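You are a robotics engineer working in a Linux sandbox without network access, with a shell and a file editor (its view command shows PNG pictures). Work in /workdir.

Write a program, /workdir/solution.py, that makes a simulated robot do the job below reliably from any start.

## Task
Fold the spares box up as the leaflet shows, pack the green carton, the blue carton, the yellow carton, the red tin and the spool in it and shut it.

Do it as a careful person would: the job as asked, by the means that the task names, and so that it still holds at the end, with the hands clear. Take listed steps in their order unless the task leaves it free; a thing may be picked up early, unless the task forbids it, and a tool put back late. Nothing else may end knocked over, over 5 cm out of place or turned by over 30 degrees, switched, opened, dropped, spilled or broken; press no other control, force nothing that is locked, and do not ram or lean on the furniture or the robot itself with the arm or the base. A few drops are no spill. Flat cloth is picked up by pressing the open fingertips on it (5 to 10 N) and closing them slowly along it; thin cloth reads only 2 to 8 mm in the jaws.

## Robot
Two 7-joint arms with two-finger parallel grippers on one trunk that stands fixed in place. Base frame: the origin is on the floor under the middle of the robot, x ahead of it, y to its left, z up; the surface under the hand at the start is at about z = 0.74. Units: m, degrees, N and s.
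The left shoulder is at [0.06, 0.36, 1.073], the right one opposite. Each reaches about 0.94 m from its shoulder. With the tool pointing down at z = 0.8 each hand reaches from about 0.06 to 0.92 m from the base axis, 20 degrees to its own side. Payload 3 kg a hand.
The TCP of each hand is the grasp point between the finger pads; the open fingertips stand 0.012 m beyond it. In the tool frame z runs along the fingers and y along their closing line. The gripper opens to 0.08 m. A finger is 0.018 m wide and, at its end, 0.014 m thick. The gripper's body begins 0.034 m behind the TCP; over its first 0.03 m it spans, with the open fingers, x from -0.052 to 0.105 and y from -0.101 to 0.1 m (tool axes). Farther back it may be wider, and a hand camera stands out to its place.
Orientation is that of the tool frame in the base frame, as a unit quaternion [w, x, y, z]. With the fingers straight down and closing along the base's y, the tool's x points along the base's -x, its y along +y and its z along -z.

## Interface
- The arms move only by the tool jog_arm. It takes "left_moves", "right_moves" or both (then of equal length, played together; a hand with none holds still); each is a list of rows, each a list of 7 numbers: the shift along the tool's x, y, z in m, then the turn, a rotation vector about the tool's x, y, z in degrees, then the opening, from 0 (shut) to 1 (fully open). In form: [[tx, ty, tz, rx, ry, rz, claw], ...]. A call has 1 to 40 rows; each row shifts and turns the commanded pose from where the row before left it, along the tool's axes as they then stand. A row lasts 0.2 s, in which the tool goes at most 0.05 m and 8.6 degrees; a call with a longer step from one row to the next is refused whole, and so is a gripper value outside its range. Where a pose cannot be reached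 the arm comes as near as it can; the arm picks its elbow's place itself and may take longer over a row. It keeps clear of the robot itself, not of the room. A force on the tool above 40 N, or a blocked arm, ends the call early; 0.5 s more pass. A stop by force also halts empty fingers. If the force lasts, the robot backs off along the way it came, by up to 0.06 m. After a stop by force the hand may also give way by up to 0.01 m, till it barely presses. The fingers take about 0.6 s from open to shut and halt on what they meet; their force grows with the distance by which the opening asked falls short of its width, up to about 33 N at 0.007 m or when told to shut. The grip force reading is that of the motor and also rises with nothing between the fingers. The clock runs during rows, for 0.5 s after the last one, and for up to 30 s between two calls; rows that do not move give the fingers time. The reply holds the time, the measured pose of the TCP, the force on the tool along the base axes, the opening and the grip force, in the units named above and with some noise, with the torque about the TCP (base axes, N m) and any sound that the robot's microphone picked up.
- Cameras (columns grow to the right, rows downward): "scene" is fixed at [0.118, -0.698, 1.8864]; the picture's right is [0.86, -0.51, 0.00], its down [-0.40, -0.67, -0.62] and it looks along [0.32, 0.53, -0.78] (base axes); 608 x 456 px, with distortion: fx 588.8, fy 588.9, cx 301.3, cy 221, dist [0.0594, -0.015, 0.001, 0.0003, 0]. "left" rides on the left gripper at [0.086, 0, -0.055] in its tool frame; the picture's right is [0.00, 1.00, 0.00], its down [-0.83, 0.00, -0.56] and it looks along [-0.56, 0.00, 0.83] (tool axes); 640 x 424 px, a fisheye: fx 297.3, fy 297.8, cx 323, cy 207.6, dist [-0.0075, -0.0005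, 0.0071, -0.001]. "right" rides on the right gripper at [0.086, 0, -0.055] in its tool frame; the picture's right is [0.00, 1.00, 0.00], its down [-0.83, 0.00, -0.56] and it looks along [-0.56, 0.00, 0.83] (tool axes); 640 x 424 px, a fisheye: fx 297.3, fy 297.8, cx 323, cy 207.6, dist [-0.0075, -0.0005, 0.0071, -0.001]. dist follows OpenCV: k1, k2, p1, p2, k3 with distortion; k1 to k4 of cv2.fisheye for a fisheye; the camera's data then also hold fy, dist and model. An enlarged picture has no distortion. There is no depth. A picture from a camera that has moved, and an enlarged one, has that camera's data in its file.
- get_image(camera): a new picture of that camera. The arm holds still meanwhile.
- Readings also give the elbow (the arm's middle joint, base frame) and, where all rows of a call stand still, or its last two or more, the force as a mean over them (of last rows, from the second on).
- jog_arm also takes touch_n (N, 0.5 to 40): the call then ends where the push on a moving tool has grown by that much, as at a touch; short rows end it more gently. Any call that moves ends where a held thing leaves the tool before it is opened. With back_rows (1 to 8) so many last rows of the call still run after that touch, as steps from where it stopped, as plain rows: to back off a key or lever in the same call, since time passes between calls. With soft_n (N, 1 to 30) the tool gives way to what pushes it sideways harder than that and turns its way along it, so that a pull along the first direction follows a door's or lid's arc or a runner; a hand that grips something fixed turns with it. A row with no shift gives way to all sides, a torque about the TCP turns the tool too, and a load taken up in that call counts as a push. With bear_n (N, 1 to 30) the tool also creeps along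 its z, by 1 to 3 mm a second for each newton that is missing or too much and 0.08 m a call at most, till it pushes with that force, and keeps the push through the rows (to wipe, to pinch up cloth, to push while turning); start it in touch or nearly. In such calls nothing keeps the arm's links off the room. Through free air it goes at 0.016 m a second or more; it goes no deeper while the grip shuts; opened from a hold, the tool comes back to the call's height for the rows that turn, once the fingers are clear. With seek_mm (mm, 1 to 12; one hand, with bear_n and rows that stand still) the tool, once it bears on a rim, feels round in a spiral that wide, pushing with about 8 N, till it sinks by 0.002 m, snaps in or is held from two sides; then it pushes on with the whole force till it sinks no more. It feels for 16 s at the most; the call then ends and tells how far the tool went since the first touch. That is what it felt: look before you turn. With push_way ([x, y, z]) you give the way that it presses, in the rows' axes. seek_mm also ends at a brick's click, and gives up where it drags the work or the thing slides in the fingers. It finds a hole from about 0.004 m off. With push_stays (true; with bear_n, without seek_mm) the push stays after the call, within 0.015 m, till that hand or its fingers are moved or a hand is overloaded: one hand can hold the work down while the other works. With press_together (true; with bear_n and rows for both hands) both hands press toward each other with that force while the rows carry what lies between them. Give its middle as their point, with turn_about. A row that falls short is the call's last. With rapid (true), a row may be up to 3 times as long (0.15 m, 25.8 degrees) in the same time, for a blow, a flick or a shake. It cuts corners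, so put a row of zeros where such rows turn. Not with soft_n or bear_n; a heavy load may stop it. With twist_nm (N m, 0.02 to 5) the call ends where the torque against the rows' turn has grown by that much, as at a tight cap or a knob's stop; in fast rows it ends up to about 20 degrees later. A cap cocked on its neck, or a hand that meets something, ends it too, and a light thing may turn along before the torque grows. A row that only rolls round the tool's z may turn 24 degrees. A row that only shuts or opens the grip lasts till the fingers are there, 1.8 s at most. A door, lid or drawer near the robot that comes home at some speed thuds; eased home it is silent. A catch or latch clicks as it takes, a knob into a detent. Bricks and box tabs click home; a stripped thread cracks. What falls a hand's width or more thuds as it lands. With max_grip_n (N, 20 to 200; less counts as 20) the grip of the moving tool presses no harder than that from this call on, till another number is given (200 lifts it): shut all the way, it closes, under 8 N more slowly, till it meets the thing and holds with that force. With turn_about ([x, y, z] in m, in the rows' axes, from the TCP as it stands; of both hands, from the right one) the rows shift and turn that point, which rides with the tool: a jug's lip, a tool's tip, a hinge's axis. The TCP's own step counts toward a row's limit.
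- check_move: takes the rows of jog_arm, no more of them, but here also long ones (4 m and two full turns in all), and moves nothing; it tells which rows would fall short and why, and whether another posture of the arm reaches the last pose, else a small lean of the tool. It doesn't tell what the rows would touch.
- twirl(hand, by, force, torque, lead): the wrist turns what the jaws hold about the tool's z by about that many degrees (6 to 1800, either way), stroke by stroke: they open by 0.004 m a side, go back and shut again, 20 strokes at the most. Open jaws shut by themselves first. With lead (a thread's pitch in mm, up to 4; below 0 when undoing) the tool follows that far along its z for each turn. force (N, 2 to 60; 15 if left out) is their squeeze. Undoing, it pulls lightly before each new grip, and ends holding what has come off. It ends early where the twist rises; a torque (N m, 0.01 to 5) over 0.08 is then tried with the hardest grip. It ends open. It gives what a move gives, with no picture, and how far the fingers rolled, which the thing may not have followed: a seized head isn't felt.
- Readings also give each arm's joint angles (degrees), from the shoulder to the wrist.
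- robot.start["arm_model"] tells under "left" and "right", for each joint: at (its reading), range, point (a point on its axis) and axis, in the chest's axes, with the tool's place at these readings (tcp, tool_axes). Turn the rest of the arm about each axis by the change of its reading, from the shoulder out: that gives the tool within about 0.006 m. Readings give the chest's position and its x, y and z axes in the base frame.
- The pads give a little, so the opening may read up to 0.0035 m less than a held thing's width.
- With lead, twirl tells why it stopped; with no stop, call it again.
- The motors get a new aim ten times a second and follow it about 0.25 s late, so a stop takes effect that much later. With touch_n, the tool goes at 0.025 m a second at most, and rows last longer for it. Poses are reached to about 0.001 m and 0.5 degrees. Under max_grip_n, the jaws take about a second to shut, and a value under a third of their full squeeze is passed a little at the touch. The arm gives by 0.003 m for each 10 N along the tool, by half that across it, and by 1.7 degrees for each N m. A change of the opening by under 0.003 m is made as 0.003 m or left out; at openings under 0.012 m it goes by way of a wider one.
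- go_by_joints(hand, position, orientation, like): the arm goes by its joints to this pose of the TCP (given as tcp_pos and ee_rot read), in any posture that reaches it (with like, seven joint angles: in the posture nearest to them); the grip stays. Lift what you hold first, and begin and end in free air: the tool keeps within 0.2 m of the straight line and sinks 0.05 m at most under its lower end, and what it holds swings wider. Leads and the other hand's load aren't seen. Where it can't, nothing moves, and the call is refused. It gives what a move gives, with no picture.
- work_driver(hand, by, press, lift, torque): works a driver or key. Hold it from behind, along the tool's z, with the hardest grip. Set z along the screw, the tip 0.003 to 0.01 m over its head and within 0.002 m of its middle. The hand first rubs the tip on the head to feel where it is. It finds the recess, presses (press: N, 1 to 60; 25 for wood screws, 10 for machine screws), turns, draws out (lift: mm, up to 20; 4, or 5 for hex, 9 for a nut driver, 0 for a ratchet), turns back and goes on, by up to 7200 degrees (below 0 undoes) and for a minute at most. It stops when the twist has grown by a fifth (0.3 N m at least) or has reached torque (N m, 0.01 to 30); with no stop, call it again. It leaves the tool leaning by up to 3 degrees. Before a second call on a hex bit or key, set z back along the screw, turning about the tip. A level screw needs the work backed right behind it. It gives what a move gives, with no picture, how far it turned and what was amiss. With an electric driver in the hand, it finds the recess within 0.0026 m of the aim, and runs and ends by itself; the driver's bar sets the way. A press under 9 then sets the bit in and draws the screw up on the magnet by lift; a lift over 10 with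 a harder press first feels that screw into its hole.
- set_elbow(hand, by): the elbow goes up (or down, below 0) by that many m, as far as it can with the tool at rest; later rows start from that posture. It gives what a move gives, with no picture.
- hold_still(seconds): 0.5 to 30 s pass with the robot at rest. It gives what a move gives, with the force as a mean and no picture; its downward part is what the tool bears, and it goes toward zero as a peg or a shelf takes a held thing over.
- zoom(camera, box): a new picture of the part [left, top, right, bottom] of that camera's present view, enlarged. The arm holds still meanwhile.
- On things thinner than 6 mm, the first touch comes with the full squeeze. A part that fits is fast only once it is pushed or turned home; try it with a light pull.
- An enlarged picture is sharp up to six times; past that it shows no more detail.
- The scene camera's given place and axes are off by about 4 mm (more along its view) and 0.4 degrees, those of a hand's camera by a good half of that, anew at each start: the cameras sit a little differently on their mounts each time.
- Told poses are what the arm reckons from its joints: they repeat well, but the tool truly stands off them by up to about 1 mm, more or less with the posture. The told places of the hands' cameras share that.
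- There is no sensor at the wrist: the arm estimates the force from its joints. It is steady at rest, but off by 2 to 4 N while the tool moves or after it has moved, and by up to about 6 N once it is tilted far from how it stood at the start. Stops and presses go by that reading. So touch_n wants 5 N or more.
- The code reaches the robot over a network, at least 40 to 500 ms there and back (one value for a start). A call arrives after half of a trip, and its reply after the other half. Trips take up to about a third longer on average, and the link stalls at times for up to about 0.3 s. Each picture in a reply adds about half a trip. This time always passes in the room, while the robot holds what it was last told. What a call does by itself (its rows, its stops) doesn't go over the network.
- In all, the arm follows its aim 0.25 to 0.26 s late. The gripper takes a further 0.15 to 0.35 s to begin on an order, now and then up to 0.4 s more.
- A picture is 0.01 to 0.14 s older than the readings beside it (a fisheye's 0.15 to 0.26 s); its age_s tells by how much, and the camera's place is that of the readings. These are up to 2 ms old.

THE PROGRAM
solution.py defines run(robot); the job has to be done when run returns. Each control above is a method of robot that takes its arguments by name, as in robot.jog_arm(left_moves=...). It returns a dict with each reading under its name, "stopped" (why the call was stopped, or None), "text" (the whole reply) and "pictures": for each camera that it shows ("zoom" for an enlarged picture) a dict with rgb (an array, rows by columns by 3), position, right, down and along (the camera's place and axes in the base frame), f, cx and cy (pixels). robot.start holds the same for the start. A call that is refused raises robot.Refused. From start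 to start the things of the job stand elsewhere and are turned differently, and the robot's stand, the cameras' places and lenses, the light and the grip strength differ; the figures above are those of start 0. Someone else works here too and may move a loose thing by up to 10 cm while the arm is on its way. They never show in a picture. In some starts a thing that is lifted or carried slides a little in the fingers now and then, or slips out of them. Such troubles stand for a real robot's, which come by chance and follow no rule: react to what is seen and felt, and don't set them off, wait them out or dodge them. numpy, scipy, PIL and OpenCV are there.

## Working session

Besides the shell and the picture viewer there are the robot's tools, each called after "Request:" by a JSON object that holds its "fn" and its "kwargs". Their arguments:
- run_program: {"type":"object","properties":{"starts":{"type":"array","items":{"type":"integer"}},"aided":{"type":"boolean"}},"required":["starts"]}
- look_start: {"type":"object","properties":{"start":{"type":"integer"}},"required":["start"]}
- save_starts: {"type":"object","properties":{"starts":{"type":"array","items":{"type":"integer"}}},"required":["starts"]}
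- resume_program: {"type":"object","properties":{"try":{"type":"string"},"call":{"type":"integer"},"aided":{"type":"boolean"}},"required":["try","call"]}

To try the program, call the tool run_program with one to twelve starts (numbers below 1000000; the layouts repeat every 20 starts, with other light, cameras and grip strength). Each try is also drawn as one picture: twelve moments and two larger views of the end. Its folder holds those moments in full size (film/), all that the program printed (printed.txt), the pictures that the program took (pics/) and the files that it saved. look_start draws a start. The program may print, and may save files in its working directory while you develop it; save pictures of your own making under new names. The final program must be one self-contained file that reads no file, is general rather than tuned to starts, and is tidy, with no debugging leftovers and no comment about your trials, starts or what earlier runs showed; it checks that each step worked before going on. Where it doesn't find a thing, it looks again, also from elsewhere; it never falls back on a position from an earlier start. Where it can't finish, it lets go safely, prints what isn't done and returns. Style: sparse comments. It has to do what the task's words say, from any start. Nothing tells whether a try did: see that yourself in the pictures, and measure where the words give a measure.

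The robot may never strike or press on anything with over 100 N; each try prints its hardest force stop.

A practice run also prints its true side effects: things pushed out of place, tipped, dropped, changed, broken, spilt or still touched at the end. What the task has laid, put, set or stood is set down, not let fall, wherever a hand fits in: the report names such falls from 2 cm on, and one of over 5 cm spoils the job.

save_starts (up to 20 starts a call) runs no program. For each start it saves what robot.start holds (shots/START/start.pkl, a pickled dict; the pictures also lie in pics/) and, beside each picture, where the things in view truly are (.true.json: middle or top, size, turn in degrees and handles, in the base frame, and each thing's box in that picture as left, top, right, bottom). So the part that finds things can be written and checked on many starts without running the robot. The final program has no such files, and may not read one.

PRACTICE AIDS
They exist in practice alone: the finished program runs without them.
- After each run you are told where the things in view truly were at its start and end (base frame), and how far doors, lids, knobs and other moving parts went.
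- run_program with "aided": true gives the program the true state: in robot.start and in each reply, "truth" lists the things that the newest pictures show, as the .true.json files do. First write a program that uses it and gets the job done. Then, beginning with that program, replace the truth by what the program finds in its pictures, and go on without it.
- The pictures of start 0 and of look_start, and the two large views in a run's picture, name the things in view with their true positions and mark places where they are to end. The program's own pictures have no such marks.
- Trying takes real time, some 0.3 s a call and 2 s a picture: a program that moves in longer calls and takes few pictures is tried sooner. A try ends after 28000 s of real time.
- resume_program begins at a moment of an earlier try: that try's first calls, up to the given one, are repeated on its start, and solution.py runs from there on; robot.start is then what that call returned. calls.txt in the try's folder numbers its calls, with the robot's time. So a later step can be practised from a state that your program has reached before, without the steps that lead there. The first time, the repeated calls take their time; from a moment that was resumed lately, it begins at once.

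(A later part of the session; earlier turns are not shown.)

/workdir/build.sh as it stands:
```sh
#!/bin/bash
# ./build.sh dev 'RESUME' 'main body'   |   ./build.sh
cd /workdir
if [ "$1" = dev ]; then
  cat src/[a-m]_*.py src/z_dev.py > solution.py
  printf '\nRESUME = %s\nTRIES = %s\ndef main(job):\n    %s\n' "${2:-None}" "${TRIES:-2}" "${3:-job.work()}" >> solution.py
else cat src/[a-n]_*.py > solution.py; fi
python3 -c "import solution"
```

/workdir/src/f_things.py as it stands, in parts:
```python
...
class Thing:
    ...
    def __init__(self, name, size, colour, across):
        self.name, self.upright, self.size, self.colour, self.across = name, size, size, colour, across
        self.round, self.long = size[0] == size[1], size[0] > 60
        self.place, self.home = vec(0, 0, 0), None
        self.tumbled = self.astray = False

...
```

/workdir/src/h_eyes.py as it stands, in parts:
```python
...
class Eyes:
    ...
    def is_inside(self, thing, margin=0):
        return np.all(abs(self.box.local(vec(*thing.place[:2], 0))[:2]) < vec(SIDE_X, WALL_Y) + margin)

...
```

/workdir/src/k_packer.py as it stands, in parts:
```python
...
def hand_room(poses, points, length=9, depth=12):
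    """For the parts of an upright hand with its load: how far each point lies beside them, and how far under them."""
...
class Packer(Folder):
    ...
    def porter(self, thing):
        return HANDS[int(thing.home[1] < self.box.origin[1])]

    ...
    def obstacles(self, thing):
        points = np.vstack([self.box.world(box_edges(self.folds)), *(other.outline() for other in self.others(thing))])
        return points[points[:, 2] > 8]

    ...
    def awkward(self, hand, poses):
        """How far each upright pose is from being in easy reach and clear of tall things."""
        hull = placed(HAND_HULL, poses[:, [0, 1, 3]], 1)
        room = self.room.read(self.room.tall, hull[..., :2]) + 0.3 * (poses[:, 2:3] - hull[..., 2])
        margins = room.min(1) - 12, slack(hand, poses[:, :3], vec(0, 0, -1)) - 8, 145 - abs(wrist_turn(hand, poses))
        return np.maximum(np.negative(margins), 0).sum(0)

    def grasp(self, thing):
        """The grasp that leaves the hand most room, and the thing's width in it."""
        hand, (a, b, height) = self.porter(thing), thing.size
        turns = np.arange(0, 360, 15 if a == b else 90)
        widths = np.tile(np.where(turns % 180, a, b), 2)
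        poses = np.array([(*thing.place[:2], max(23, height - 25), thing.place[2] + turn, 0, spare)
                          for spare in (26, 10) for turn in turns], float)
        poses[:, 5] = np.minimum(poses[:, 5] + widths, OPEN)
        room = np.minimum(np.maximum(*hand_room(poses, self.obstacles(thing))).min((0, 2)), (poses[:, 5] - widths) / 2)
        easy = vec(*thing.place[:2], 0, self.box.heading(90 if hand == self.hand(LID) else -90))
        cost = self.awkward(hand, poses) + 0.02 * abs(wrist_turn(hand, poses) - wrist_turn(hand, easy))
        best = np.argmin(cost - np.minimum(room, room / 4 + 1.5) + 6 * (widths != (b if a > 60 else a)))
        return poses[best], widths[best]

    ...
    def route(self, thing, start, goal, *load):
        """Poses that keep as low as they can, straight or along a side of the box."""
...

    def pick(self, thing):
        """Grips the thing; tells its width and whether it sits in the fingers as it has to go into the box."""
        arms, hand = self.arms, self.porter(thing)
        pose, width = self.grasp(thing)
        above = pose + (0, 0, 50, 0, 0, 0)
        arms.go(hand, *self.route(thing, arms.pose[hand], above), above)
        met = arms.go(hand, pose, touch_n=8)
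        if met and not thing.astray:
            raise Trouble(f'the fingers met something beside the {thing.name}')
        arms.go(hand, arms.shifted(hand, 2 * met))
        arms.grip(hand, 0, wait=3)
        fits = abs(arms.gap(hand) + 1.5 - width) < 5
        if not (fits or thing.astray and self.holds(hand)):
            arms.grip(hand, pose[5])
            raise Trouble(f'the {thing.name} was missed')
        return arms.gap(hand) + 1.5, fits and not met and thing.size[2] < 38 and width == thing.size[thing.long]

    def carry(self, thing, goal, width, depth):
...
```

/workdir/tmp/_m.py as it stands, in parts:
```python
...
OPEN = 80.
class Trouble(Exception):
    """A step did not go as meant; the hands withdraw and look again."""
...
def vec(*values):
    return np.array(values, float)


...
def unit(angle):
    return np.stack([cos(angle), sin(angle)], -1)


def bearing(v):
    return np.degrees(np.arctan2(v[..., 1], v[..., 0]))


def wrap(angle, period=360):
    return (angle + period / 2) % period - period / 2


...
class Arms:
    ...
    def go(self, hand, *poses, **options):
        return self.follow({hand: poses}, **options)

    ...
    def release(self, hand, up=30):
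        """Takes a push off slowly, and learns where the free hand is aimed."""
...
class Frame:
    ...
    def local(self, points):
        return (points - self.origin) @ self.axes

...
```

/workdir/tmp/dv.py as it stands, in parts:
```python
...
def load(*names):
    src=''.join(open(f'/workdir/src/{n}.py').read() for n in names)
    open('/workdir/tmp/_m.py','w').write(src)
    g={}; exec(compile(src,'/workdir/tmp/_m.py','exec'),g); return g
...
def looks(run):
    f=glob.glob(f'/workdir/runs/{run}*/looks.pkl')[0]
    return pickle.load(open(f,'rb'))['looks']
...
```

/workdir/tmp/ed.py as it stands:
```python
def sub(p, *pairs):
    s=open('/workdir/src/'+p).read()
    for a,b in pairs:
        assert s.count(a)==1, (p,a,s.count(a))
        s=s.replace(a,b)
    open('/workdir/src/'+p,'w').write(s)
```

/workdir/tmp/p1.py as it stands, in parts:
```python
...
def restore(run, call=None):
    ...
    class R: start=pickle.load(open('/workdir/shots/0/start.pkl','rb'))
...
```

```bash
cd /workdir && head -12 runs/085_start49/printed.txt | cut -c1-200; cat tmp/tr.sh; tmp/tr.sh 085_start49 425 470 230
```

```text
DROP blue carton [  80. -337.   61.] 0
pack: dropped
426 find blue carton 1 score 0.81 (48, 36, 26) local [  80. -337.    0.] err [-1.  -0.7] -0 z17 tilt0
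DROP blue carton [ 44. -19.  76.] 0
pack: dropped
447 find blue carton 1 score 0.85 (48, 36, 26) local [ 47. -19.   0.] err [-1.5  0.4] -2 z16 tilt0
pack: the blue carton was missed
462 find blue carton 1 score 0.83 (48, 36, 26) local [ 48. -19.   0.] err [-1.5 -0. ] -2 z16 tilt0
pack: the blue carton was missed
477 find blue carton 1 score 0.86 (48, 36, 26) local [ 47. -19.   0.] err [-1.5 -0.6] -2 z16 tilt0
pack: the blue carton was missed
492 find blue carton 1 score 0.85 (48, 36, 26) local [ 47. -19.   0.] err [-1.6 -0.6] -2 z16 tilt0
#!/bin/bash
# tr.sh run from to
awk -v a=$2 -v b=$3 '{if ($1!="#") n=$1} n>=a && n<=b' /workdir/runs/$1*/trace.txt | grep -v ' get ' | sed 's/ jog / /; s/<[a-z_0-9]*:[0-9]*//; s/ t[0-9]* / /; s/; the commanded pose.*//; s/(the readings.*//; s/the force on the tool //' | cut -c1-${4:-210}
425 find:1396 l[46.6,-276.3,109.6] e[0.7,0.2,-0.4] F[0,-1,-1] g80 | box[-1,-0,1]
   # find blue carton 1 score 0.81 (48, 36, 26) local [  80. -337.    0.] err [-1.  -0.7] -0 z17 tilt0
427 pick:1416 l[81.0,-337.4,73.0] e[1.1,-0.2,0.0] F[2,0,-1] g74 | box[-1,-0,1]
428 pick:1417 l[80.4,-337.0,23.4] e[0.5,0.3,0.4] F[-1,1,0] g74 | box[-1,-0,1]
429 pick:1420 l[80.4,-337.0,23.5] e[0.5,0.3,0.5] F[-1,0,0] g74 | box[-1,-0,1]
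430 pick:1421 l[80.4,-337.0,23.6] e[0.5,0.3,0.6] F[-1,0,0] g48 | box[-1,-0,1]
   # route 80,-337,61,-60 72,-262,61,-66 63,-188,44,-72 55,-113,76,-78 46,-38,76,-84 38,37,73,-90
431 carry:1716 l[81.0,-337.3,61.2] e[1.1,-0.1,0.2] F[0,0,2] g48 | box[-1,-0,1]
432 carry:1718 l[45.5,-19.0,76.2] e[1.2,0.1,0.6] F[-1,-1,0] g48 | bac=35 box[-1,-0,1]
433 carry:1719 l[45.2,-19.2,87.9] e[1.0,-0.1,0.3] F[-1,0,-1] g48 | box[-1,-0,1]
434 carry:1720 l[45.2,-19.2,87.9] e[1.0,-0.1,0.3] F[-1,0,-1] g48 | box[-1,-0,1]
435 carry:1721 l[45.2,-19.2,87.9] e[1.0,-0.1,0.3] F[-1,0,0] g80 | box[-1,-0,1]
436 carry:1721 l[45.2,-19.2,87.9] e[1.0,-0.1,0.3] F[-1,0,0] g80 | box[-1,-0,1]
437 stow:1469 l[45.2,-19.2,87.9] e[1.0,-0.1,0.3] F[-1,0,0] g80 | box[-1,-0,1]
438 release:232 l[45.7,-19.4,113.6] e[1.4,-0.3,1.0] F[0,0,-1] g80 | box[-1,-0,1]
439 withdraw:1505 l[59.5,-45.2,173.3] e[-0.6,0.6,-0.3] F[-2,0,0] g80 | box[-1,-0,1]
440 release:232 r[-26.7,546.0,295.2] e[-0.5,-1.0,0.2] F[3,0,-2] g80 | box[-1,-0,1]
441 withdraw:1505 r[-40.9,572.3,355.9] e[0.2,0.0,0.7] F[2,0,-1] g80 | box[-1,-0,1]
442 watch:886 l[-0.1,-54.3,252.1] e[-0.1,0.7,0.1] F[0,-1,1] g80 r[0.6,195.3,252.1] e[0.6,0.3,0.1] F[2,-1,0] g80 | box[-1,-0,1]
   # look 2 fit 0.50  err [-1.1  0.1 -0.8] []
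445 park:190 r[-26.2,547.4,269.8] e[0.2,0.6,-0.2] F[3,-1,-2] g80 | box[-1,-0,1]
446 find:1396 l[46.2,50.1,109.6] e[-0.5,0.3,-0.4] F[1,-1,0] g80 | box[-1,-0,1]
   # find blue carton 1 score 0.85 (48, 36, 26) local [ 47. -19.   0.] err [-1.5  0.4] -2 z16 tilt0
448 pick:1416 l[46.7,-18.9,73.1] e[-0.6,-0.1,0.1] F[1,3,1] g74 | box[-1,-0,1]
449 pick:1417 l[45.9,-18.3,56.9] e[-1.4,0.5,33.9] F[-1,1,2] g74 | box[-1,-0,1] STOP stopped in row 1 (left hand): changed by as much as was asked
450 pick:1420 l[47.2,-18.2,58.9] e[1.3,0.1,0.0] F[-1,1,0] g74 | box[-1,-1,1]
451 pick:1421 l[47.1,-18.2,58.9] e[1.2,0.2,0.0] F[-1,1,1] g0 | box[-1,-1,1]
452 pick:1424 l[47.1,-18.2,58.9] e[1.2,0.2,0.0] F[-1,1,1] g74 | box[-1,-1,1]
453 release:232 l[47.0,-18.5,83.7] e[1.1,-0.2,-0.2] F[0,-1,-1] g74 | box[-1,-1,1]
454 withdraw:1505 l[61.6,-44.5,143.3] e[0.2,0.3,-0.4] F[0,0,-1] g74 | box[-1,-1,1]
455 release:232 r[-26.1,547.0,295.0] e[0.0,-0.1,0.2] F[3,-1,-4] g80 | box[-1,-1,1]
456 withdraw:1505 r[-40.3,573.4,355.1] e[0.3,0.1,0.1] F[3,0,-2] g80 | box[-1,-1,1]
457 watch:886 l[0.1,-53.7,252.1] e[0.1,1.3,0.1] F[1,0,1] g80 r[0.1,195.4,252.4] e[0.1,0.4,0.4] F[2,-1,-2] g80 | box[-1,-1,1]
   # look 2 fit 0.51  err [-1.1 -0.8 -0.7] []
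460 park:190 r[-25.3,547.7,269.9] e[0.8,0.8,-0.1] F[3,0,0] g80 | box[-1,-1,1]
461 find:1396 l[48.9,50.4,109.4] e[0.1,0.2,-0.6] F[-1,1,-1] g80 | box[-1,-1,1]
   # find blue carton 1 score 0.83 (48, 36, 26) local [ 48. -19.   0.] err [-1.5 -0. ] -2 z16 tilt0
463 pick:1416 l[47.1,-19.5,73.0] e[-0.5,-0.2,0.0] F[1,1,-1] g74 | box[-1,-1,1]
464 pick:1417 l[46.8,-18.9,56.5] e[-0.8,0.5,33.5] F[0,0,0] g74 | box[-1,-1,1] STOP stopped in row 1 (left hand): changed by as much as was asked
465 pick:1420 l[46.9,-18.9,58.7] e[0.1,-0.0,0.2] F[-1,-1,-1] g74 | box[-1,-1,1]
466 pick:1421 l[46.9,-18.9,58.7] e[0.1,-0.0,0.2] F[-1,-1,-1] g0 | box[-1,-1,1]
467 pick:1424 l[46.9,-18.9,58.7] e[0.1,-0.0,0.2] F[-1,0,-1] g74 | box[-1,-1,1]
468 release:232 l[46.6,-19.1,83.8] e[-0.2,-0.2,0.3] F[0,0,-1] g74 | box[-1,-1,1]
469 withdraw:1505 l[61.0,-45.2,144.3] e[-0.0,0.2,0.5] F[0,-2,0] g74 | box[-1,-1,1]
470 release:232 r[-25.2,547.1,295.1] e[0.4,-0.1,0.4] F[3,-1,-3] g80 | box[-1,-1,1]
```

```bash
cd /workdir && cat tmp/p1.py | head -30; cat src/g_plan.py | head -30; sed -n 1,45p src/b_model.py; grep -n "def slide" -A32 src/j_folder.py
```

```text
import sys, pickle, glob, time, numpy as np
sys.path.insert(0,'/workdir')
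from solution import *
def restore(run, call=None):
    S=pickle.load(open(glob.glob(f'/workdir/runs/{run}*/looks.pkl')[0],'rb'))
    if call is None: call=min(k for k,v in S['states'].items() if v['folds']['back']>18)
    st=dict(S['states'][call])
    class R: start=pickle.load(open('/workdir/shots/0/start.pkl','rb'))
    job=Job(R); job.room=Room.__new__(Room); job.room.__dict__.update(S['room'])
    job.box=Frame(st.pop('place'),st.pop('mirror')); st.pop('arms_'); old=st.pop('things',None); new=st.pop('things_',None); job.__dict__.update(st)
    for i,t in enumerate(job.things):
        if new: t.__dict__.update(new[i])
        else: t.place=t.home=old[t.name][0]
    return job,S
if __name__=='__main__':
  for run in sys.argv[1:]:
    job,S=restore(run); print(run, job.box.place.round(), job.room.edge)
    for t in job.things:
        t0=time.time(); g,w=job.grasp(t); h=job.hover(t,110); hand=job.porter(t)
        goal=job.box.pose(job.slot(t)+(0,0,66), 90 if hand==job.hand(LID) else -90,0,w)
        r=job.route(t,g+(0,0,21,0,0,0),goal,np.hypot(*t.size[:2])/2,20)
        print(' ',t.name,hand,'grasp',g.round(),'hover',h.round(),f'{time.time()-t0:.2f}s', 'awk',job.awkward(hand,r).max().round())
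        print('     ',' '.join(f'{x:.0f},{y:.0f},{z:.0f},{wrap(h - job.box.place[2]):.0f}' for (x, y, z), h in zip(job.box.local(r[::3, :3]), r[::3, 3])))
        t.place=vec(*goal[:2],goal[3]+90*(not t.long)); print('      in: hover',job.hover(t,110).round(), job.is_packed(t))


FRONT, LID = 0, 1
# For each stage the yaws that keep the arms apart, and its outermost poses: hand, fingertip, heading, lean.
STAGES = {
    'sides': ((142, 166), [(FRONT, (152, 0, 0), 0, 0), (LID, (-152, 0, 0), 180, 0), (LID, (-108, 0, 35), 180, 20),
                           (LID, (-50, 0, 3), 180, 20), (FRONT, (50, 0, 3), 0, 20)]),
    'ears': ((142, 190), [(FRONT, (132, -77, 8), 0, 14), (FRONT, (-132, -77, 8), 180, 14), (LID, (0, 145, 3), 90, 10),
                          (LID, (132, 77, 8), 0, 14), (LID, (-132, 77, 8), 180, 14), (FRONT, (0, -135, 3), -90, 10)]),
    'front': ((142, 190), [(FRONT, (0, -181, 0), -90, 0), (LID, (0, 180, 3), 90, 15)]),
    'wings': ((142, 160), [(FRONT, (139, 188, 0), 0, 0), (LID, (-139, 188, 0), 180, 0), (LID, (-112, 188, 25), 180, 20),
                           (FRONT, (80, 188, 3), 0, 20)]),
    'lid': ((146, 164), [(LID, (0, 292, 0), 90, 0), (LID, (0, 274, 10), 90, 22), (FRONT, (0, -60, 52), -90, 45),
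                         (LID, (-44, -30, 15), 90, 0), (LID, (44, -30, 15), 90, 0), (FRONT, (-45, 35, 15), -90, 0)])}
HAND_HULL = np.array([(x, s * y, z) for s in (1, -1) for x, y, z in
                      ((9, 54, 12), (-9, 54, 12), (9, 25, 12), (9, 65, -21), (20, 103, -34), (95, 16, -48), (112, 16, -66))], float)


def placed(points, places, mirror):
    """Points in the box's axes, for each of many places of the box."""
    x, y, z = np.moveaxis(points * vec(mirror, 1, 1), -1, 0)
    px, py, yaw = places.T[:, :, None]
    c, s = cos(yaw), sin(yaw)
    return np.stack([px + c * x - s * y, py + s * x + c * y, z + 0 * px], -1)


def box_edges(folds):
    panel, _, flat, _ = MARKS
    R, t = (np.array(part)[panel] for part in zip(*panel_frames(folds).values()))
    return dot(R, flat[:, None]) + t


CARD = 3.
SIDE_X, WALL_Y, WING_X, LID_Y, FLAP_Y, EAR_Y = 91.5, 69., 86.5, 112., 240., 65.7


def blank_panels():
    """name: (parent, a point of the hinge, the way out from the hinge, outline when flat)"""
    def both(*half):
        return list(half) + [(-x, y) for x, y in half[::-1]]

    panels = {
        'floor': (None, None, None, both((SIDE_X, -WALL_Y), (SIDE_X, WALL_Y))),
        'front': ('floor', (0, -WALL_Y), (0, -1), both((92, -112), (92, -WALL_Y))),
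        'top': ('front', (0, -112), (0, -1), both((88, -119), (88, -112))),
        'inner': ('top', (0, -119), (0, -1),
                  both((33, -159.3), (35, -162.2), (65, -162.2), (67, -159.3), (85.2, -159.3), (88, -119))),
        'back': ('floor', (0, WALL_Y), (0, 1), both((91, WALL_Y), (91, LID_Y))),
        'lid': ('back', (0, LID_Y), (0, 1), both((WING_X, LID_Y), (WING_X, FLAP_Y))),
        'flap': ('lid', (0, FLAP_Y), (0, 1), both((81.5, FLAP_Y), (70, 274)))}
    for name, s in (('near', 1), ('far', -1)):
        for part, parent, hinge, way, outline in (
                ('side', 'floor', (SIDE_X, 0), (1, 0), [(SIDE_X, -EAR_Y), (133.3, -EAR_Y), (133.3, EAR_Y), (SIDE_X, EAR_Y)]),
                ('front ear', name + ' side', (0, -EAR_Y), (0, -1),
                 [(93.5, -121.3), (121.5, -121.3), (131.5, -102), (131.5, -EAR_Y), (93.5, -EAR_Y)]),
                ('back ear', name + ' side', (0, EAR_Y), (0, 1),
                 [(93.5, EAR_Y), (131.5, EAR_Y), (131.5, 96), (121.5, 116.5), (93.5, 116.5)]),
                ('wing', 'lid', (WING_X, 0), (1, 0),
                 [(WING_X, 119), (102, 126), (114, 140), (120.8, 157), (120.8, 219.5), (WING_X, 232.5)])):
            flip = vec(s, 1)
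            panels[f'{name} {part}'] = (parent, hinge * flip, way * flip, (outline * flip)[::s])
    return {name: (p, h, w, np.array(o, float)) for name, (p, h, w, o) in panels.items()}


PANELS = blank_panels()
SLOTS = [((s * 32, -62.75), (s * 68, -62.75)) for s in (1, -1)]


def panel_frames(folds):
    """For each panel the turn and shift that take it from the flat blank into the box's axes."""
    frames = {}
    for name, (parent, hinge, way, _) in PANELS.items():
        if parent is None:
            frames[name] = np.eye(3), np.zeros(3)
            continue
116:    def slide(self, goal):
117-        """Slides the box over the table: by its front wall once that stands, else under both hands' fingertips."""
118-        arms, start = self.arms, self.box
119-        walled = self.folds['inner'] > 60
120-
121-        def at(share, height, gap=30):
122-            box = Frame(start.place + share * (goal.place - start.place) * (1 if walled else SLIP), start.mirror)
123-            if walled:
124-                return {self.hand(FRONT): box.pose((0, -65.5, 28 + height), 0, 0, gap)}
125-            return {self.hand(FRONT): box.pose((0, -135 if self.folds['front'] < 5 else -15, CARD + height), -90),
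126-                    self.hand(LID): box.pose((0, 200, CARD + height), 90)}
127-
128-        def lead(*waypoints, **options):
129-            return arms.follow({hand: [poses[hand] for poses in waypoints] for hand in waypoints[0]}, **options)
130-
131-        if walled:
132-            arms.park(self.hand(LID))
133-        arms.fly(at(0, 75))
134-        if lead(at(0, 30), at(0, 4), touch_n=12):
135-            raise Trouble('a hand met something early')
136-        height, gap = (4, 6) if walled else (-5.5, OPEN)
137-        lead(at(0, height, gap), step=0.8, wait=4)
138-        self.move_box(goal)
139-        lead(*(at(share, height, gap) for share in np.linspace(0.1, 1, 10)), step=6 if walled else 2.5, turn=2)
140-        lead(at(1, 6), step=4, wait=4)
141-        lead(at(1, 75))
142-
143-    def raise_side(self, name):
144-        role = FRONT if name == 'near side' else LID
145-        watch = self.finger(role, 180 * role).pose(125, 150)
146-        self.hold(1 - role, (-50 * cos(180 * role), 0, CARD), 180 - 180 * role, 20, 26, other=watch)
147-        finger = self.finger(role, 180 * role)
148-        finger.go([(142, 50)])
```

```bash
cd /workdir && cat > tmp/p2.py <<'EOF'
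from p1 import *
job,S=restore('085_start49', 459)
thing=job.things[0]; self=job
print(job.box.local(vec(*thing.place[:2],0)), thing.place[2]-job.box.place[2], job.folds)
hand, (a, b, height) = self.porter(thing), thing.size
turns = np.arange(0, 360, 15 if a == b else 90)
widths = np.tile(np.where(turns % 180, a, b), 2)
poses = np.array([(*thing.place[:2], max(23, height - 25), thing.place[2] + turn, 0, spare) for spare in (26, 10) for turn in turns], float)
poses[:, 5] = np.minimum(poses[:, 5] + widths, OPEN)
pts=self.obstacles(thing); R=np.maximum(*hand_room(poses, pts))
for i,p in enumerate(poses): print(round(wrap(p[3]-job.box.place[2])),p[5],R[:,i].min(1).round(),job.box.local(pts[R[:,i].min(0).argmin()]).round(), self.awkward(hand,poses)[i].round())
print(len(pts))
EOF
cd tmp && python3 -c "
import pickle; print(sorted(pickle.load(open('../runs/085_start49/looks.pkl','rb'))['states'])[:6])"; python3 p2.py
```

```text
[400, 423, 444, 459, 474, 489]
[ 47.28816163 -18.80107678   0.        ] 3.2628948944967533 {'front': 89.5, 'top': 89.5, 'inner': 89.5, 'back': np.float64(30.680966151785615), 'lid': np.float64(18.403067537384903), 'flap': np.float64(49.67799783572766), 'near side': 89.5, 'near front ear': 89.5, 'near back ear': np.float64(85.32618873985123), 'near wing': np.float64(85.50571411652749), 'far side': 89.5, 'far front ear': 89.5, 'far back ear': np.float64(81.64981937935585), 'far wing': np.float64(86.54223985769188)}
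3 62.0 [-1. -9. 12. 22. 65.] [ 49. -62.  45.] 0.0
93 74.0 [-6. -7. 14. 18. 65.] [ 92. -14.  43.] 0.0
-177 62.0 [-1. -9. 12. 22. 65.] [ 49. -62.  45.] 0.0
-87 74.0 [-6. -7. 14. 22. 65.] [ 92. -14.  43.] 0.0
3 46.0 [ 6. -4. 12. 22. 65.] [ 49. -62.  45.] 0.0
93 58.0 [ 1. -7. 14. 18. 65.] [ 92. -14.  43.] 0.0
-177 46.0 [ 6. -4. 12. 22. 65.] [ 49. -62.  45.] 0.0
-87 58.0 [ 1. -7. 14. 22. 65.] [ 92. -14.  43.] 0.0
584
```

```bash
cd /workdir && cat > tmp/e.py <<'EOF'
from ed import sub
sub('k_packer.py',
("""        \"\"\"The grasp that leaves the hand most room, and the thing's width in it.\"\"\"
        hand, (a, b, height) = self.porter(thing), thing.size
        turns = np.arange(0, 360, 15 if a == b else 90)
        widths = np.tile(np.where(turns % 180, a, b), 2)
        poses = np.array([(*thing.place[:2], max(23, height - 25), thing.place[2] + turn, 0, spare)
                          for spare in (26, 10) for turn in turns], float)
        poses[:, 5] = np.minimum(poses[:, 5] + widths, OPEN)
""","""        \"\"\"The grasp that leaves the hand most room, and the thing's width in it; after misses, others get their turn.\"\"\"
        hand, (a, b, height) = self.porter(thing), thing.size
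        turns, spares, lifts = (axis.ravel() for axis in np.meshgrid(range(0, 360, 15 if a == b else 90), (26, 10), (0, 7)))
        widths = np.where(turns % 180, a, b)
        poses = np.array([(*thing.place[:2], max(23, height - 25) + lift, thing.place[2] + turn, 0, min(OPEN, gap))
                          for turn, gap, lift in zip(turns, widths + spares, lifts)])
"""),
("""        best = np.argmin(cost - np.minimum(room, room / 4 + 1.5) + 6 * (widths != (b if a > 60 else a)))
""","""        cost += lifts / 2 - np.minimum(2 * room, room / 4 + 1.5) + 6 * (widths != (b if a > 60 else a))
        best = np.argmin(cost + np.random.default_rng(thing.misses).uniform(0, min(3 * thing.misses, 15), len(cost)))
"""),
("""        above = pose + (0, 0, 50, 0, 0, 0)
""","""        above = pose + (0, 0, 50, 0, 0, 0)
        thing.misses += 1
"""),
("""            raise Trouble(f'the {thing.name} was missed')
""","""            raise Trouble(f'the {thing.name} was missed')
        thing.misses = 0
"""))
sub('f_things.py',
("self.place, self.home = vec(0, 0, 0), None","self.place, self.home, self.misses = vec(0, 0, 0), None, 0"))
EOF
cd tmp && python3 e.py && cd .. && ./build.sh dev '("085_start49",444)' 'job.drop_test(4)' && python3 tmp/p1.py 079_start47 079_start48 079_start49 | grep grasp | cut -c1-90
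```

```text
  blue carton left grasp [702. 422.  23. 128.   0.  74.] hover [736. 363. 110. 120. -15.  
  yellow carton left grasp [655. 482.  23. 128.   0.  66.] hover [690. 422. 110. 120. -15.
  red tin right grasp [ 569. -360.   23.  240.    0.   70.] hover [ 603. -301.  110.  240.
  spool right grasp [ 663. -329.   23.  240.    0.   68.] hover [ 698. -270.  110.  240.  
  green carton left grasp [751. 359.  23.  38.   0.  54.] hover [691. 325. 110.  30. -15. 
  blue carton left grasp [509. 371.  23. 159.   0.  74.] hover [569. 337. 110. 150. -15.  
  yellow carton left grasp [439. 398.  23. 159.   0.  66.] hover [499. 364. 110. 150. -15.
  red tin right grasp [ 518. -396.   23.  240.    0.   70.] hover [ 536. -329.  110.  255.
  spool right grasp [ 617. -367.   23.  240.    0.   68.] hover [ 651. -307.  110.  240.  
  green carton left grasp [583. 343.  23.  69.   0.  54.] hover [548. 283. 110.  60. -15. 
  blue carton left grasp [764. 424.  23.  94.   0.  74.] hover [764. 355. 110.  90. -15.  
  yellow carton left grasp [758. 499.  23.  94.   0.  66.] hover [758. 430. 110.  90. -15.
  red tin right grasp [ 688. -325.   23.  240.    0.   70.] hover [ 723. -265.  110.  240.
  spool right grasp [ 588. -326.   23.  240.    0.   68.] hover [ 623. -266.  110.  240.  
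  green carton left grasp [770. 344.  23.   4.   0.  54.] hover [701. 344. 110.   0. -15. 
```

Request:
{"fn": "resume_program", "kwargs": {"try": "085_start49", "call": 444, "aided": true}}

```text
start 49: the program ran to its end; ended at 1915 s after 462 calls; force stops 0; side effects: sp sleeves was dropped, not set down; blue carton was let fall 6 cm into its place; picture: runs/086_start49/film.png
truly, at the start (base frame, m): spares box middle [0.661, 0.051, 0.741], turned 179.0 degrees; green carton middle [0.774, 0.349, 0.757], turned -175.0 degrees; spares box inside top [0.661, 0.049, 0.743], turned 179.0 degrees; blue carton middle [0.767, 0.429, 0.757], turned -175.0 degrees; yellow carton middle [0.761, 0.504, 0.756], turned -175.0 degrees; red tin middle [0.688, -0.319, 0.755], turned -89.0 degrees; spool middle [0.588, -0.321, 0.756], turned -89.0 degrees; spares box right lid wing middle [0.555, -0.127, 0.741], turned to 0.0 degrees (shut 90.0, open 0.0); spares box lid flap middle [0.657, -0.207, 0.741], turned to 0.0 degrees (shut 90.0, open 0.0); spares box lid middle [0.658, -0.126, 0.741], turned to -0.0 degrees (shut 90.0, open 0.0); black spares tray middle [0.638, -0.32, 0.747], turned -89.0 degrees; spares box right back ear middle [0.547, -0.038, 0.741], turned to 0.0 degrees (shut 90.0, open 0.0); spares box back wall middle [0.66, -0.04, 0.741], turned to -0.0 degrees (shut 90.0, open 0.0); spares box right front ear middle [0.55, 0.145, 0.741], turned to -0.0 degrees (shut 90.0, open 0.0); spares box left lid wing middle [0.761, -0.13, 0.741], turned to 0.0 degrees (shut 90.0, open 0.0); spares box inner wall middle [0.663, 0.191, 0.741], turned to -0.0 degrees (shut 90.0, open 0.0)
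truly, at the end (base frame, m): spares box middle [0.661, 0.062, 0.741], turned 152.0 degrees; green carton middle [0.774, 0.349, 0.757], turned -175.0 degrees; spares box inside top [0.66, 0.06, 0.743], turned 152.0 degrees; blue carton middle [0.628, 0.108, 0.756], turned 154.0 degrees; yellow carton middle [0.761, 0.504, 0.756], turned -175.0 degrees; red tin middle [0.688, -0.319, 0.755], turned -89.0 degrees; spool middle [0.588, -0.321, 0.756], turned -89.0 degrees; spares box wall top middle [0.691, 0.12, 0.785], turned to 89.0 degrees (shut 90.0, open 0.0); spares box right side middle [0.58, 0.104, 0.763], turned to 91.8 degrees (shut 90.0, open 0.0); spares box inner wall middle [0.69, 0.117, 0.764], turned to 90.1 degrees (shut 90.0, open 0.0); spares box front wall middle [0.693, 0.123, 0.763], turned to 89.3 degrees (shut 90.0, open 0.0); spares box right back ear middle [0.571, 0.034, 0.762], turned to 87.5 degrees (shut 90.0, open 0.0); spares box back wall middle [0.62, -0.015, 0.754], turned to 33.7 degrees (shut 90.0, open 0.0); spares box right lid wing middle [0.517, -0.021, 0.824], turned to 85.9 degrees (shut 90.0, open 0.0); spares box left side middle [0.742, 0.019, 0.763], turned to 89.0 degrees (shut 90.0, open 0.0); spares box left back ear middle [0.688, -0.03, 0.763], turned to 83.4 degrees (shut 90.0, open 0.0)
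truly, parts that move: spares box right lid wing turns from 90 (shut) to 0 (open) degrees: 0 at the start, 0 to 86 on the way, 85.9 at the end; spares box lid flap turns from 90 (shut) to 0 (open) degrees: 0 at the start, 0 to 52.1 on the way, 52 at the end; spares box lid turns from 90 (shut) to 0 (open) degrees: -0 at the start, -0 to 12.5 on the way, 12 at the end; spares box right back ear turns from 90 (shut) to 0 (open) degrees: 0 at the start, 0 to 87.5 on the way, 87.5 at the end; spares box back wall turns from 90 (shut) to 0 (open) degrees: -0 at the start, -0 to 34.8 on the way, 33.7 at the end; spares box right front ear turns from 90 (shut) to 0 (open) degrees: -0 at the start, -0 to -0 on the way, -0 at the end; spares box left lid wing turns from 90 (shut) to 0 (open) degrees: 0 at the start, 0 to 86.8 on the way, 86.8 at the end; spares box inner wall turns from 90 (shut) to 0 (open) degrees: -0 at the start, -0 to 90.1 on the way, 90.1 at the end
k: the blue carton was missed
635 find blue carton 1 score 0.87 (48, 36, 26) local [ 51. -25.   0.] err [-1.6 -0.3] -1 z16 tilt0
pack: the blue carton was missed
650 find blue carton 1 score 0.86 (48, 36, 26) local [ 51. -25.   0.] err [-1.5 -0. ] -1 z16 tilt0
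pack: the blue carton was missed
665 find blue carton 1 score 0.85 (48, 36, 26) local [ 50. -25.   0.] err [-1.5 -0.5] -1 z16 tilt0
pack: the blue carton was missed
680 find blue carton 1 score 0.90 (48, 36, 26) local [ 50. -27.   0.] err [0.4 1.2] -1 z16 tilt0
pack: the blue carton was missed
695 find blue carton 1 score 0.82 (48, 36, 26) local [ 51. -25.   0.] err [-1.4 -0.3] -1 z16 tilt0
pack: the blue carton was missed
710 find blue carton 1 score 0.81 (48, 36, 26) local [ 50. -27.   0.] err [0.4 1.2] -1 z16 tilt0
pack: the blue carton was missed
725 find blue carton 1 score 0.78 (48, 36, 26) local [ 51. -25.   0.] err [-1.3 -0.2] -1 z16 tilt0
pack: the blue carton was missed
740 find blue carton 1 score 0.80 (48, 36, 26) local [ 51. -25.   0.] err [-1.5 -0.1] -1 z16 tilt0
pack: the blue carton was missed
755 find blue carton 1 score 0.81 (48, 36, 26) local [ 51. -25.   0.] err [-1.9 -0.3] -1 z16 tilt0
pack: the blue carton was missed
770 find blue carton 1 score 0.82 (48, 36, 26) local [ 51. -25.   0.] err [-1.7 -0.4] -1 z16 tilt0
pack: the blue carton was missed
785 find blue carton 1 score 0.79 (48, 36, 26) local [ 51. -25.   0.] err [-1.6 -0.3] -1 z16 tilt0
pack: the blue carton was missed
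802 find blue carton 1 score 0.79 (48, 36, 26) local [ 50. -27.   0.] err [0.4 1.2] -1 z16 tilt0
pack: the blue carton was missed
817 find blue carton 1 score 0.81 (48, 36, 26) local [ 51. -25.   0.] err [-1.6 -0.3] -1 z16 tilt0
pack: the blue carton was missed
832 find blue carton 1 score 0.77 (48, 36, 26) local [ 51. -25.   0.] err [-1.5 -0. ] -1 z16 tilt0
pack: the blue carton was missed
852 find blue carton 1 score 0.84 (48, 36, 26) local [ 50. -25.   0.] err [-1.5 -0.6] -1 z16 tilt0
pack: the blue carton was missed
867 find blue carton 1 score 0.80 (48, 36, 26) local [ 50. -25.   0.] err [-1.7 -0.6] -1 z16 tilt0
pack: the blue carton was missed
882 find blue carton 1 score 0.79 (48, 36, 26) local [ 51. -25.   0.] err [-1.5 -0.1] -1 z16 tilt0
pack: the blue carton was missed
897 find blue carton 1 score 0.83 (48, 36, 26) local [ 50. -25.   0.] err [-1.4 -0.6] -1 z16 tilt0
pack: the blue carton was missed
GAVE UP could not pack the blue carton, the yellow carton, the red tin, the spool, the green carton
```

```bash
cd /workdir && head -12 runs/086_start49/printed.txt | cut -c1-200; tmp/tr.sh 086_start49 445 560 200 | grep -E "pick|find b|STOP|set_d|put_b" | head -50; ls runs/086_start49/film
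```

```text
450 find blue carton 1 score 0.81 (48, 36, 26) local [ 47. -19.   0.] err [-0.7  0.3] -2 z16 tilt0
pack: stopped in row 2 (left hand): the held thing left the tool; the commanded pose is now the measured one
465 find blue carton 1 score 0.80 (48, 36, 26) local [ 51. -25.   0.] err [-1.6 -0. ] -1 z16 tilt0
pack: the blue carton was missed
480 find blue carton 1 score 0.81 (48, 36, 26) local [ 51. -25.   0.] err [-0.8  0. ] -1 z16 tilt0
pack: the blue carton was missed
495 find blue carton 1 score 0.82 (48, 36, 26) local [ 51. -25.   0.] err [-0.8  0.2] -1 z16 tilt0
pack: the blue carton was missed
512 find blue carton 1 score 0.76 (48, 36, 26) local [ 50. -27.   0.] err [1.1 1.4] -1 z16 tilt0
pack: the blue carton was missed
530 find blue carton 1 score 0.85 (48, 36, 26) local [ 51. -25.   0.] err [-0.9 -0.2] -1 z16 tilt0
pack: the blue carton was missed
   # find blue carton 1 score 0.81 (48, 36, 26) local [ 47. -19.   0.] err [-0.7  0.3] -2 z16 tilt0
451 pick:1417 l[46.7,-18.4,79.8] e[-0.0,0.7,-0.2] F[-1,1,-1] g58 | box[-1,-0,1]
452 pick:1418 l[45.8,-18.6,38.0] e[-1.0,0.5,8.0] F[1,-1,0] g58 | box[2,-2,1] STOP stopped in row 2 (left hand): changed by as much as was asked
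453 pick:1421 l[45.7,-18.6,40.7] e[-0.1,-0.0,0.7] F[0,-1,0] g58 | box[2,-2,1]
454 pick:1422 l[45.8,-18.4,40.6] e[0.0,0.1,0.6] F[0,-1,0] g47 | box[1,-2,1]
455 carry:1434 l[46.3,-18.5,61.9] e[0.5,0.1,-21.7] F[0,1,-1] g0 | box[1,-2,1] STOP stopped in row 2 (left hand): the held thing left the tool
   # find blue carton 1 score 0.80 (48, 36, 26) local [ 51. -25.   0.] err [-1.6 -0. ] -1 z16 tilt0
466 pick:1417 l[50.6,-25.5,79.8] e[-0.1,-0.3,-0.2] F[-1,1,1] g58 | box[-1,-1,0]
467 pick:1418 l[49.7,-26.1,56.4] e[-0.9,-0.9,26.4] F[-2,0,2] g58 | box[-1,-1,0] STOP stopped in row 2 (left hand): changed by as much as was asked
468 pick:1421 l[50.5,-25.8,58.3] e[0.8,0.3,-0.1] F[-1,0,-1] g58 | box[-1,-1,0]
469 pick:1422 l[50.5,-25.8,58.4] e[0.8,0.3,0.0] F[-1,0,-1] g0 | box[-1,-1,0]
470 pick:1425 l[50.5,-25.8,58.4] e[0.8,0.3,0.0] F[-1,0,-1] g58 | box[-1,-1,0]
   # find blue carton 1 score 0.81 (48, 36, 26) local [ 51. -25.   0.] err [-0.8  0. ] -1 z16 tilt0
481 pick:1417 l[51.2,-24.9,79.7] e[0.6,0.4,-0.3] F[1,0,-1] g58 | box[-1,-1,0]
482 pick:1418 l[51.1,-24.9,56.6] e[0.5,0.4,26.6] F[1,0,0] g58 | box[-1,-1,0] STOP stopped in row 2 (left hand): changed by as much as was asked
483 pick:1421 l[51.2,-25.0,58.7] e[0.1,-0.2,0.1] F[0,0,-1] g58 | box[-1,-1,0]
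484 pick:1422 l[51.2,-25.1,58.6] e[0.1,-0.3,0.0] F[0,0,-1] g0 | box[-1,-1,0]
485 pick:1425 l[51.2,-25.1,58.6] e[0.1,-0.3,0.0] F[0,0,-1] g57 | box[-1,-1,0]
   # find blue carton 1 score 0.82 (48, 36, 26) local [ 51. -25.   0.] err [-0.8  0.2] -1 z16 tilt0
496 pick:1417 l[50.6,-24.5,79.8] e[-0.0,0.7,-0.2] F[0,0,0] g57 | box[-1,-0,0]
497 pick:1418 l[49.8,-25.6,56.6] e[-0.8,-0.4,26.6] F[0,0,2] g58 | box[-1,-0,0] STOP stopped in row 2 (left hand): changed by as much as was asked
498 pick:1421 l[50.2,-23.9,58.1] e[0.4,1.7,-0.5] F[0,0,0] g57 | box[-1,-0,0]
499 pick:1422 l[50.1,-24.1,58.2] e[0.2,1.5,-0.4] F[0,0,0] g0 | box[-1,-0,0]
500 pick:1425 l[50.1,-24.1,58.2] e[0.2,1.5,-0.4] F[0,0,0] g58 | box[-1,-0,0]
   # find blue carton 1 score 0.76 (48, 36, 26) local [ 50. -27.   0.] err [1.1 1.4] -1 z16 tilt0
513 pick:1417 l[49.5,-26.1,81.2] e[-0.0,1.3,1.2] F[0,-1,-1] g58 | box[-1,-1,0]
514 pick:1418 l[49.0,-25.9,56.9] e[-0.5,1.5,26.9] F[2,2,2] g58 | box[-1,-1,0] STOP stopped in row 2 (left hand): changed by as much as was asked
515 pick:1421 l[49.8,-26.2,58.3] e[0.7,-0.3,-0.6] F[1,1,0] g58 | box[-1,-1,0]
516 pick:1422 l[49.6,-26.2,58.4] e[0.6,-0.3,-0.5] F[1,1,0] g0 | box[-1,-1,0]
517 pick:1425 l[49.6,-26.2,58.4] e[0.6,-0.3,-0.5] F[1,1,0] g58 | box[-1,-1,0]
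   # find blue carton 1 score 0.85 (48, 36, 26) local [ 51. -25.   0.] err [-0.9 -0.2] -1 z16 tilt0
531 pick:1417 l[51.2,-26.1,79.8] e[0.5,-0.8,-0.2] F[0,0,1] g58 | box[-1,-1,0]
532 pick:1418 l[50.7,-25.5,56.5] e[0.1,-0.3,26.5] F[-1,-1,1] g58 | box[-1,-1,0] STOP stopped in row 2 (left hand): changed by as much as was asked
533 pick:1421 l[50.8,-25.9,58.1] e[0.1,-0.4,-0.4] F[0,-1,-1] g58 | box[-1,-1,0]
534 pick:1422 l[50.7,-25.9,58.2] e[-0.0,-0.4,-0.3] F[0,-1,-1] g0 | box[-1,-1,0]
535 pick:1425 l[50.7,-25.8,58.2] e[-0.1,-0.3,-0.3] F[0,-1,-1] g57 | box[-1,-1,0]
   # find blue carton 1 score 0.84 (48, 36, 26) local [ 50. -27.   0.] err [1.  1.3] -1 z16 tilt0
546 pick:1417 l[50.2,-27.5,79.8] e[0.7,-0.1,-0.2] F[0,-3,-1] g57 | box[-1,-1,0]
547 pick:1418 l[49.9,-27.8,56.7] e[0.4,-0.4,26.7] F[-2,1,2] g57 | box[-1,-1,0] STOP stopped in row 2 (left hand): changed by as much as was asked
548 pick:1421 l[50.2,-27.8,58.9] e[0.2,0.0,0.2] F[-2,0,0] g57 | box[-1,-1,0]
549 pick:1422 l[50.1,-27.5,58.8] e[0.2,0.3,0.1] F[-1,0,0] g0 | box[-1,-1,0]
550 pick:1425 l[50.1,-27.5,58.8] e[0.2,0.3,0.1] F[-1,0,0] g58 | box[-1,-1,0]
   # find blue carton 1 score 0.82 (48, 36, 26) local [ 51. -25.   0.] err [-0.9 -0.2] -1 z16 tilt0
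00_832s.png
01_879s.png
02_977s.png
03_1030s.png
04_1145s.png
05_1207s.png
06_1343s.png
07_1414s.png
08_1570s.png
09_1653s.png
10_1835s.png
11_1915s.png
```

```bash
cd /workdir && cat > tmp/e.py <<'EOF'
from ed import sub
sub('k_packer.py',
("""    def pick(self, thing):
""","""    def draw_clear(self, thing):
        \"\"\"Draws a thing by its top away from the walls that keep the fingers off it.\"\"\"
        arms, hand = self.arms, self.porter(thing)
        pose = vec(*thing.place[:2], thing.size[2] + 10, self.grasp(thing)[0][3], 0, 0)
        way = 22 * unit(bearing(thing.place[:2] - self.box.origin[:2]) + 180 * self.is_inside(thing))
        above = pose + (0, 0, 40, 0, 0, 0)
        arms.go(hand, *self.route(thing, arms.pose[hand], above), above)
        arms.go(hand, pose, touch_n=5)
        arms.go(hand, arms.pose[hand] + (*way, -0.5, 0, 0, 0), step=3, wait=2)
        arms.release(hand, 40)

    def pick(self, thing):
"""))
EOF
cd tmp && python3 e.py && cd .. && ./build.sh dev '("086_start49",462)' 't=job.things[0]; job.find(t); job.draw_clear(t); job.look(LID_UP); job.find(t)'; python3 -c "
import pickle; print(sorted(pickle.load(open('runs/086_start49/looks.pkl','rb'))['states'])[:6])"
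```

```text
[447, 462, 477, 492, 507, 527]
```

Request:
{"fn": "resume_program", "kwargs": {"try": "086_start49", "call": 462, "aided": true}}

```text
start 49: the program ran to its end; ended at 984 s after 13 calls; force stops 0; side effects: sp sleeves was dropped, not set down; blue carton was let fall 6 cm into its place; picture: runs/087_start49/film.png
truly, at the start (base frame, m): spares box middle [0.661, 0.051, 0.741], turned 179.0 degrees; green carton middle [0.774, 0.349, 0.757], turned -175.0 degrees; spares box inside top [0.661, 0.049, 0.743], turned 179.0 degrees; blue carton middle [0.767, 0.429, 0.757], turned -175.0 degrees; yellow carton middle [0.761, 0.504, 0.756], turned -175.0 degrees; red tin middle [0.688, -0.319, 0.755], turned -89.0 degrees; spool middle [0.588, -0.321, 0.756], turned -89.0 degrees; spares box right lid wing middle [0.555, -0.127, 0.741], turned to 0.0 degrees (shut 90.0, open 0.0); spares box lid flap middle [0.657, -0.207, 0.741], turned to 0.0 degrees (shut 90.0, open 0.0); spares box lid middle [0.658, -0.126, 0.741], turned to -0.0 degrees (shut 90.0, open 0.0); black spares tray middle [0.638, -0.32, 0.747], turned -89.0 degrees; spares box right back ear middle [0.547, -0.038, 0.741], turned to 0.0 degrees (shut 90.0, open 0.0); spares box back wall middle [0.66, -0.04, 0.741], turned to -0.0 degrees (shut 90.0, open 0.0); spares box right front ear middle [0.55, 0.145, 0.741], turned to -0.0 degrees (shut 90.0, open 0.0); spares box left lid wing middle [0.761, -0.13, 0.741], turned to 0.0 degrees (shut 90.0, open 0.0); spares box inner wall middle [0.663, 0.191, 0.741], turned to -0.0 degrees (shut 90.0, open 0.0)
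truly, at the end (base frame, m): spares box middle [0.666, 0.054, 0.741], turned 152.0 degrees; green carton middle [0.774, 0.349, 0.757], turned -175.0 degrees; spares box inside top [0.665, 0.052, 0.743], turned 152.0 degrees; blue carton middle [0.633, 0.099, 0.756], turned 154.0 degrees; yellow carton middle [0.761, 0.504, 0.756], turned -175.0 degrees; red tin middle [0.688, -0.319, 0.755], turned -89.0 degrees; spool middle [0.588, -0.321, 0.756], turned -89.0 degrees; spares box right back ear middle [0.575, 0.026, 0.763], turned to 86.2 degrees (shut 90.0, open 0.0); spares box right lid wing middle [0.523, -0.029, 0.825], turned to 85.9 degrees (shut 90.0, open 0.0); spares box right side middle [0.585, 0.097, 0.763], turned to 89.0 degrees (shut 90.0, open 0.0); spares box back wall middle [0.625, -0.023, 0.754], turned to 33.9 degrees (shut 90.0, open 0.0); spares box lid middle [0.596, -0.078, 0.812], turned to 12.1 degrees (shut 90.0, open 0.0); spares box wall top middle [0.697, 0.112, 0.785], turned to 89.0 degrees (shut 90.0, open 0.0); spares box inner wall middle [0.695, 0.109, 0.764], turned to 90.0 degrees (shut 90.0, open 0.0); spares box left back ear middle [0.694, -0.038, 0.763], turned to 83.4 degrees (shut 90.0, open 0.0); spares box front wall middle [0.699, 0.115, 0.763], turned to 89.3 degrees (shut 90.0, open 0.0)
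truly, parts that move: spares box right lid wing turns from 90 (shut) to 0 (open) degrees: 0 at the start, 0 to 86 on the way, 85.9 at the end; spares box lid flap turns from 90 (shut) to 0 (open) degrees: 0 at the start, 0 to 52.1 on the way, 52.1 at the end; spares box lid turns from 90 (shut) to 0 (open) degrees: -0 at the start, -0 to 12.5 on the way, 12.1 at the end; spares box right back ear turns from 90 (shut) to 0 (open) degrees: 0 at the start, 0 to 86.3 on the way, 86.2 at the end; spares box back wall turns from 90 (shut) to 0 (open) degrees: -0 at the start, -0 to 34.8 on the way, 33.9 at the end; spares box right front ear turns from 90 (shut) to 0 (open) degrees: -0 at the start, -0 to -0 on the way, -0 at the end; spares box left lid wing turns from 90 (shut) to 0 (open) degrees: 0 at the start, 0 to 86.8 on the way, 86.8 at the end; spares box inner wall turns from 90 (shut) to 0 (open) degrees: -0 at the start, -0 to 90 on the way, 90 at the end
465 find blue carton 1 score 0.79 (48, 36, 26) local [ 51. -25.   0.] err [-1.6 -0. ] -1 z16 tilt0
475 find blue carton 1 score 0.84 (48, 36, 26) local [ 50. -25.   0.] err [-1.   0.1] -1 z16 tilt0
DONE 475
```

```bash
cd /workdir && tmp/tr.sh 087_start49 460 560 200
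```

```text
463 park:190 r[-22.8,548.0,269.6] e[-0.0,-0.1,-0.4] F[2,0,-1] g80 | fro=89 top=89 inn=90 bac=29 lid=12 fla=52 ns=89 nfe=90 nbe=86 nw=86 fs=89 ffe=90 fbe=83 fw=87 box[-1,-1,0]
464 find:1396 l[48.4,50.2,109.7] e[-0.1,-0.3,-0.3] F[0,0,-2] g80 | bac=34 box[-1,-1,0]
   # find blue carton 1 score 0.79 (48, 36, 26) local [ 51. -25.   0.] err [-1.6 -0. ] -1 z16 tilt0
466 draw_clear:1417 l[50.7,-25.7,75.6] e[0.0,-0.5,-0.4] F[0,1,1] g0 | box[-1,-1,0]
467 draw_clear:1418 l[50.3,-25.8,41.2] e[-0.3,-0.5,5.2] F[-1,-1,2] g0 | box[-1,-1,0] STOP stopped in row 1 (left hand): changed by as much as was asked
468 draw_clear:1419 l[31.5,-15.8,41.3] e[0.8,0.2,0.6] F[2,-2,4] g0 | box[-10,4,0]
469 release:232 l[31.3,-15.7,80.4] e[0.7,0.3,-0.3] F[0,-1,0] g0 | box[-10,4,0]
470 watch:886 l[-0.2,-55.1,252.0] e[-0.2,-0.1,0.0] F[0,0,1] g80 r[0.1,194.6,252.0] e[0.1,-0.4,0.0] F[2,-1,-1] g80 | box[-10,4,0]
   # look 2 fit 0.49  err [-1.3 -0.4 -0.1] []
473 park:190 r[-12.0,543.6,270.1] e[0.6,-0.1,0.1] F[3,1,0] g80 | box[-1,-1,0]
474 find:1396 l[52.8,44.3,109.6] e[-0.1,0.6,-0.4] F[-1,-1,-1] g80 | box[-1,-1,0]
   # find blue carton 1 score 0.84 (48, 36, 26) local [ 50. -25.   0.] err [-1.   0.1] -1 z16 tilt0
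```

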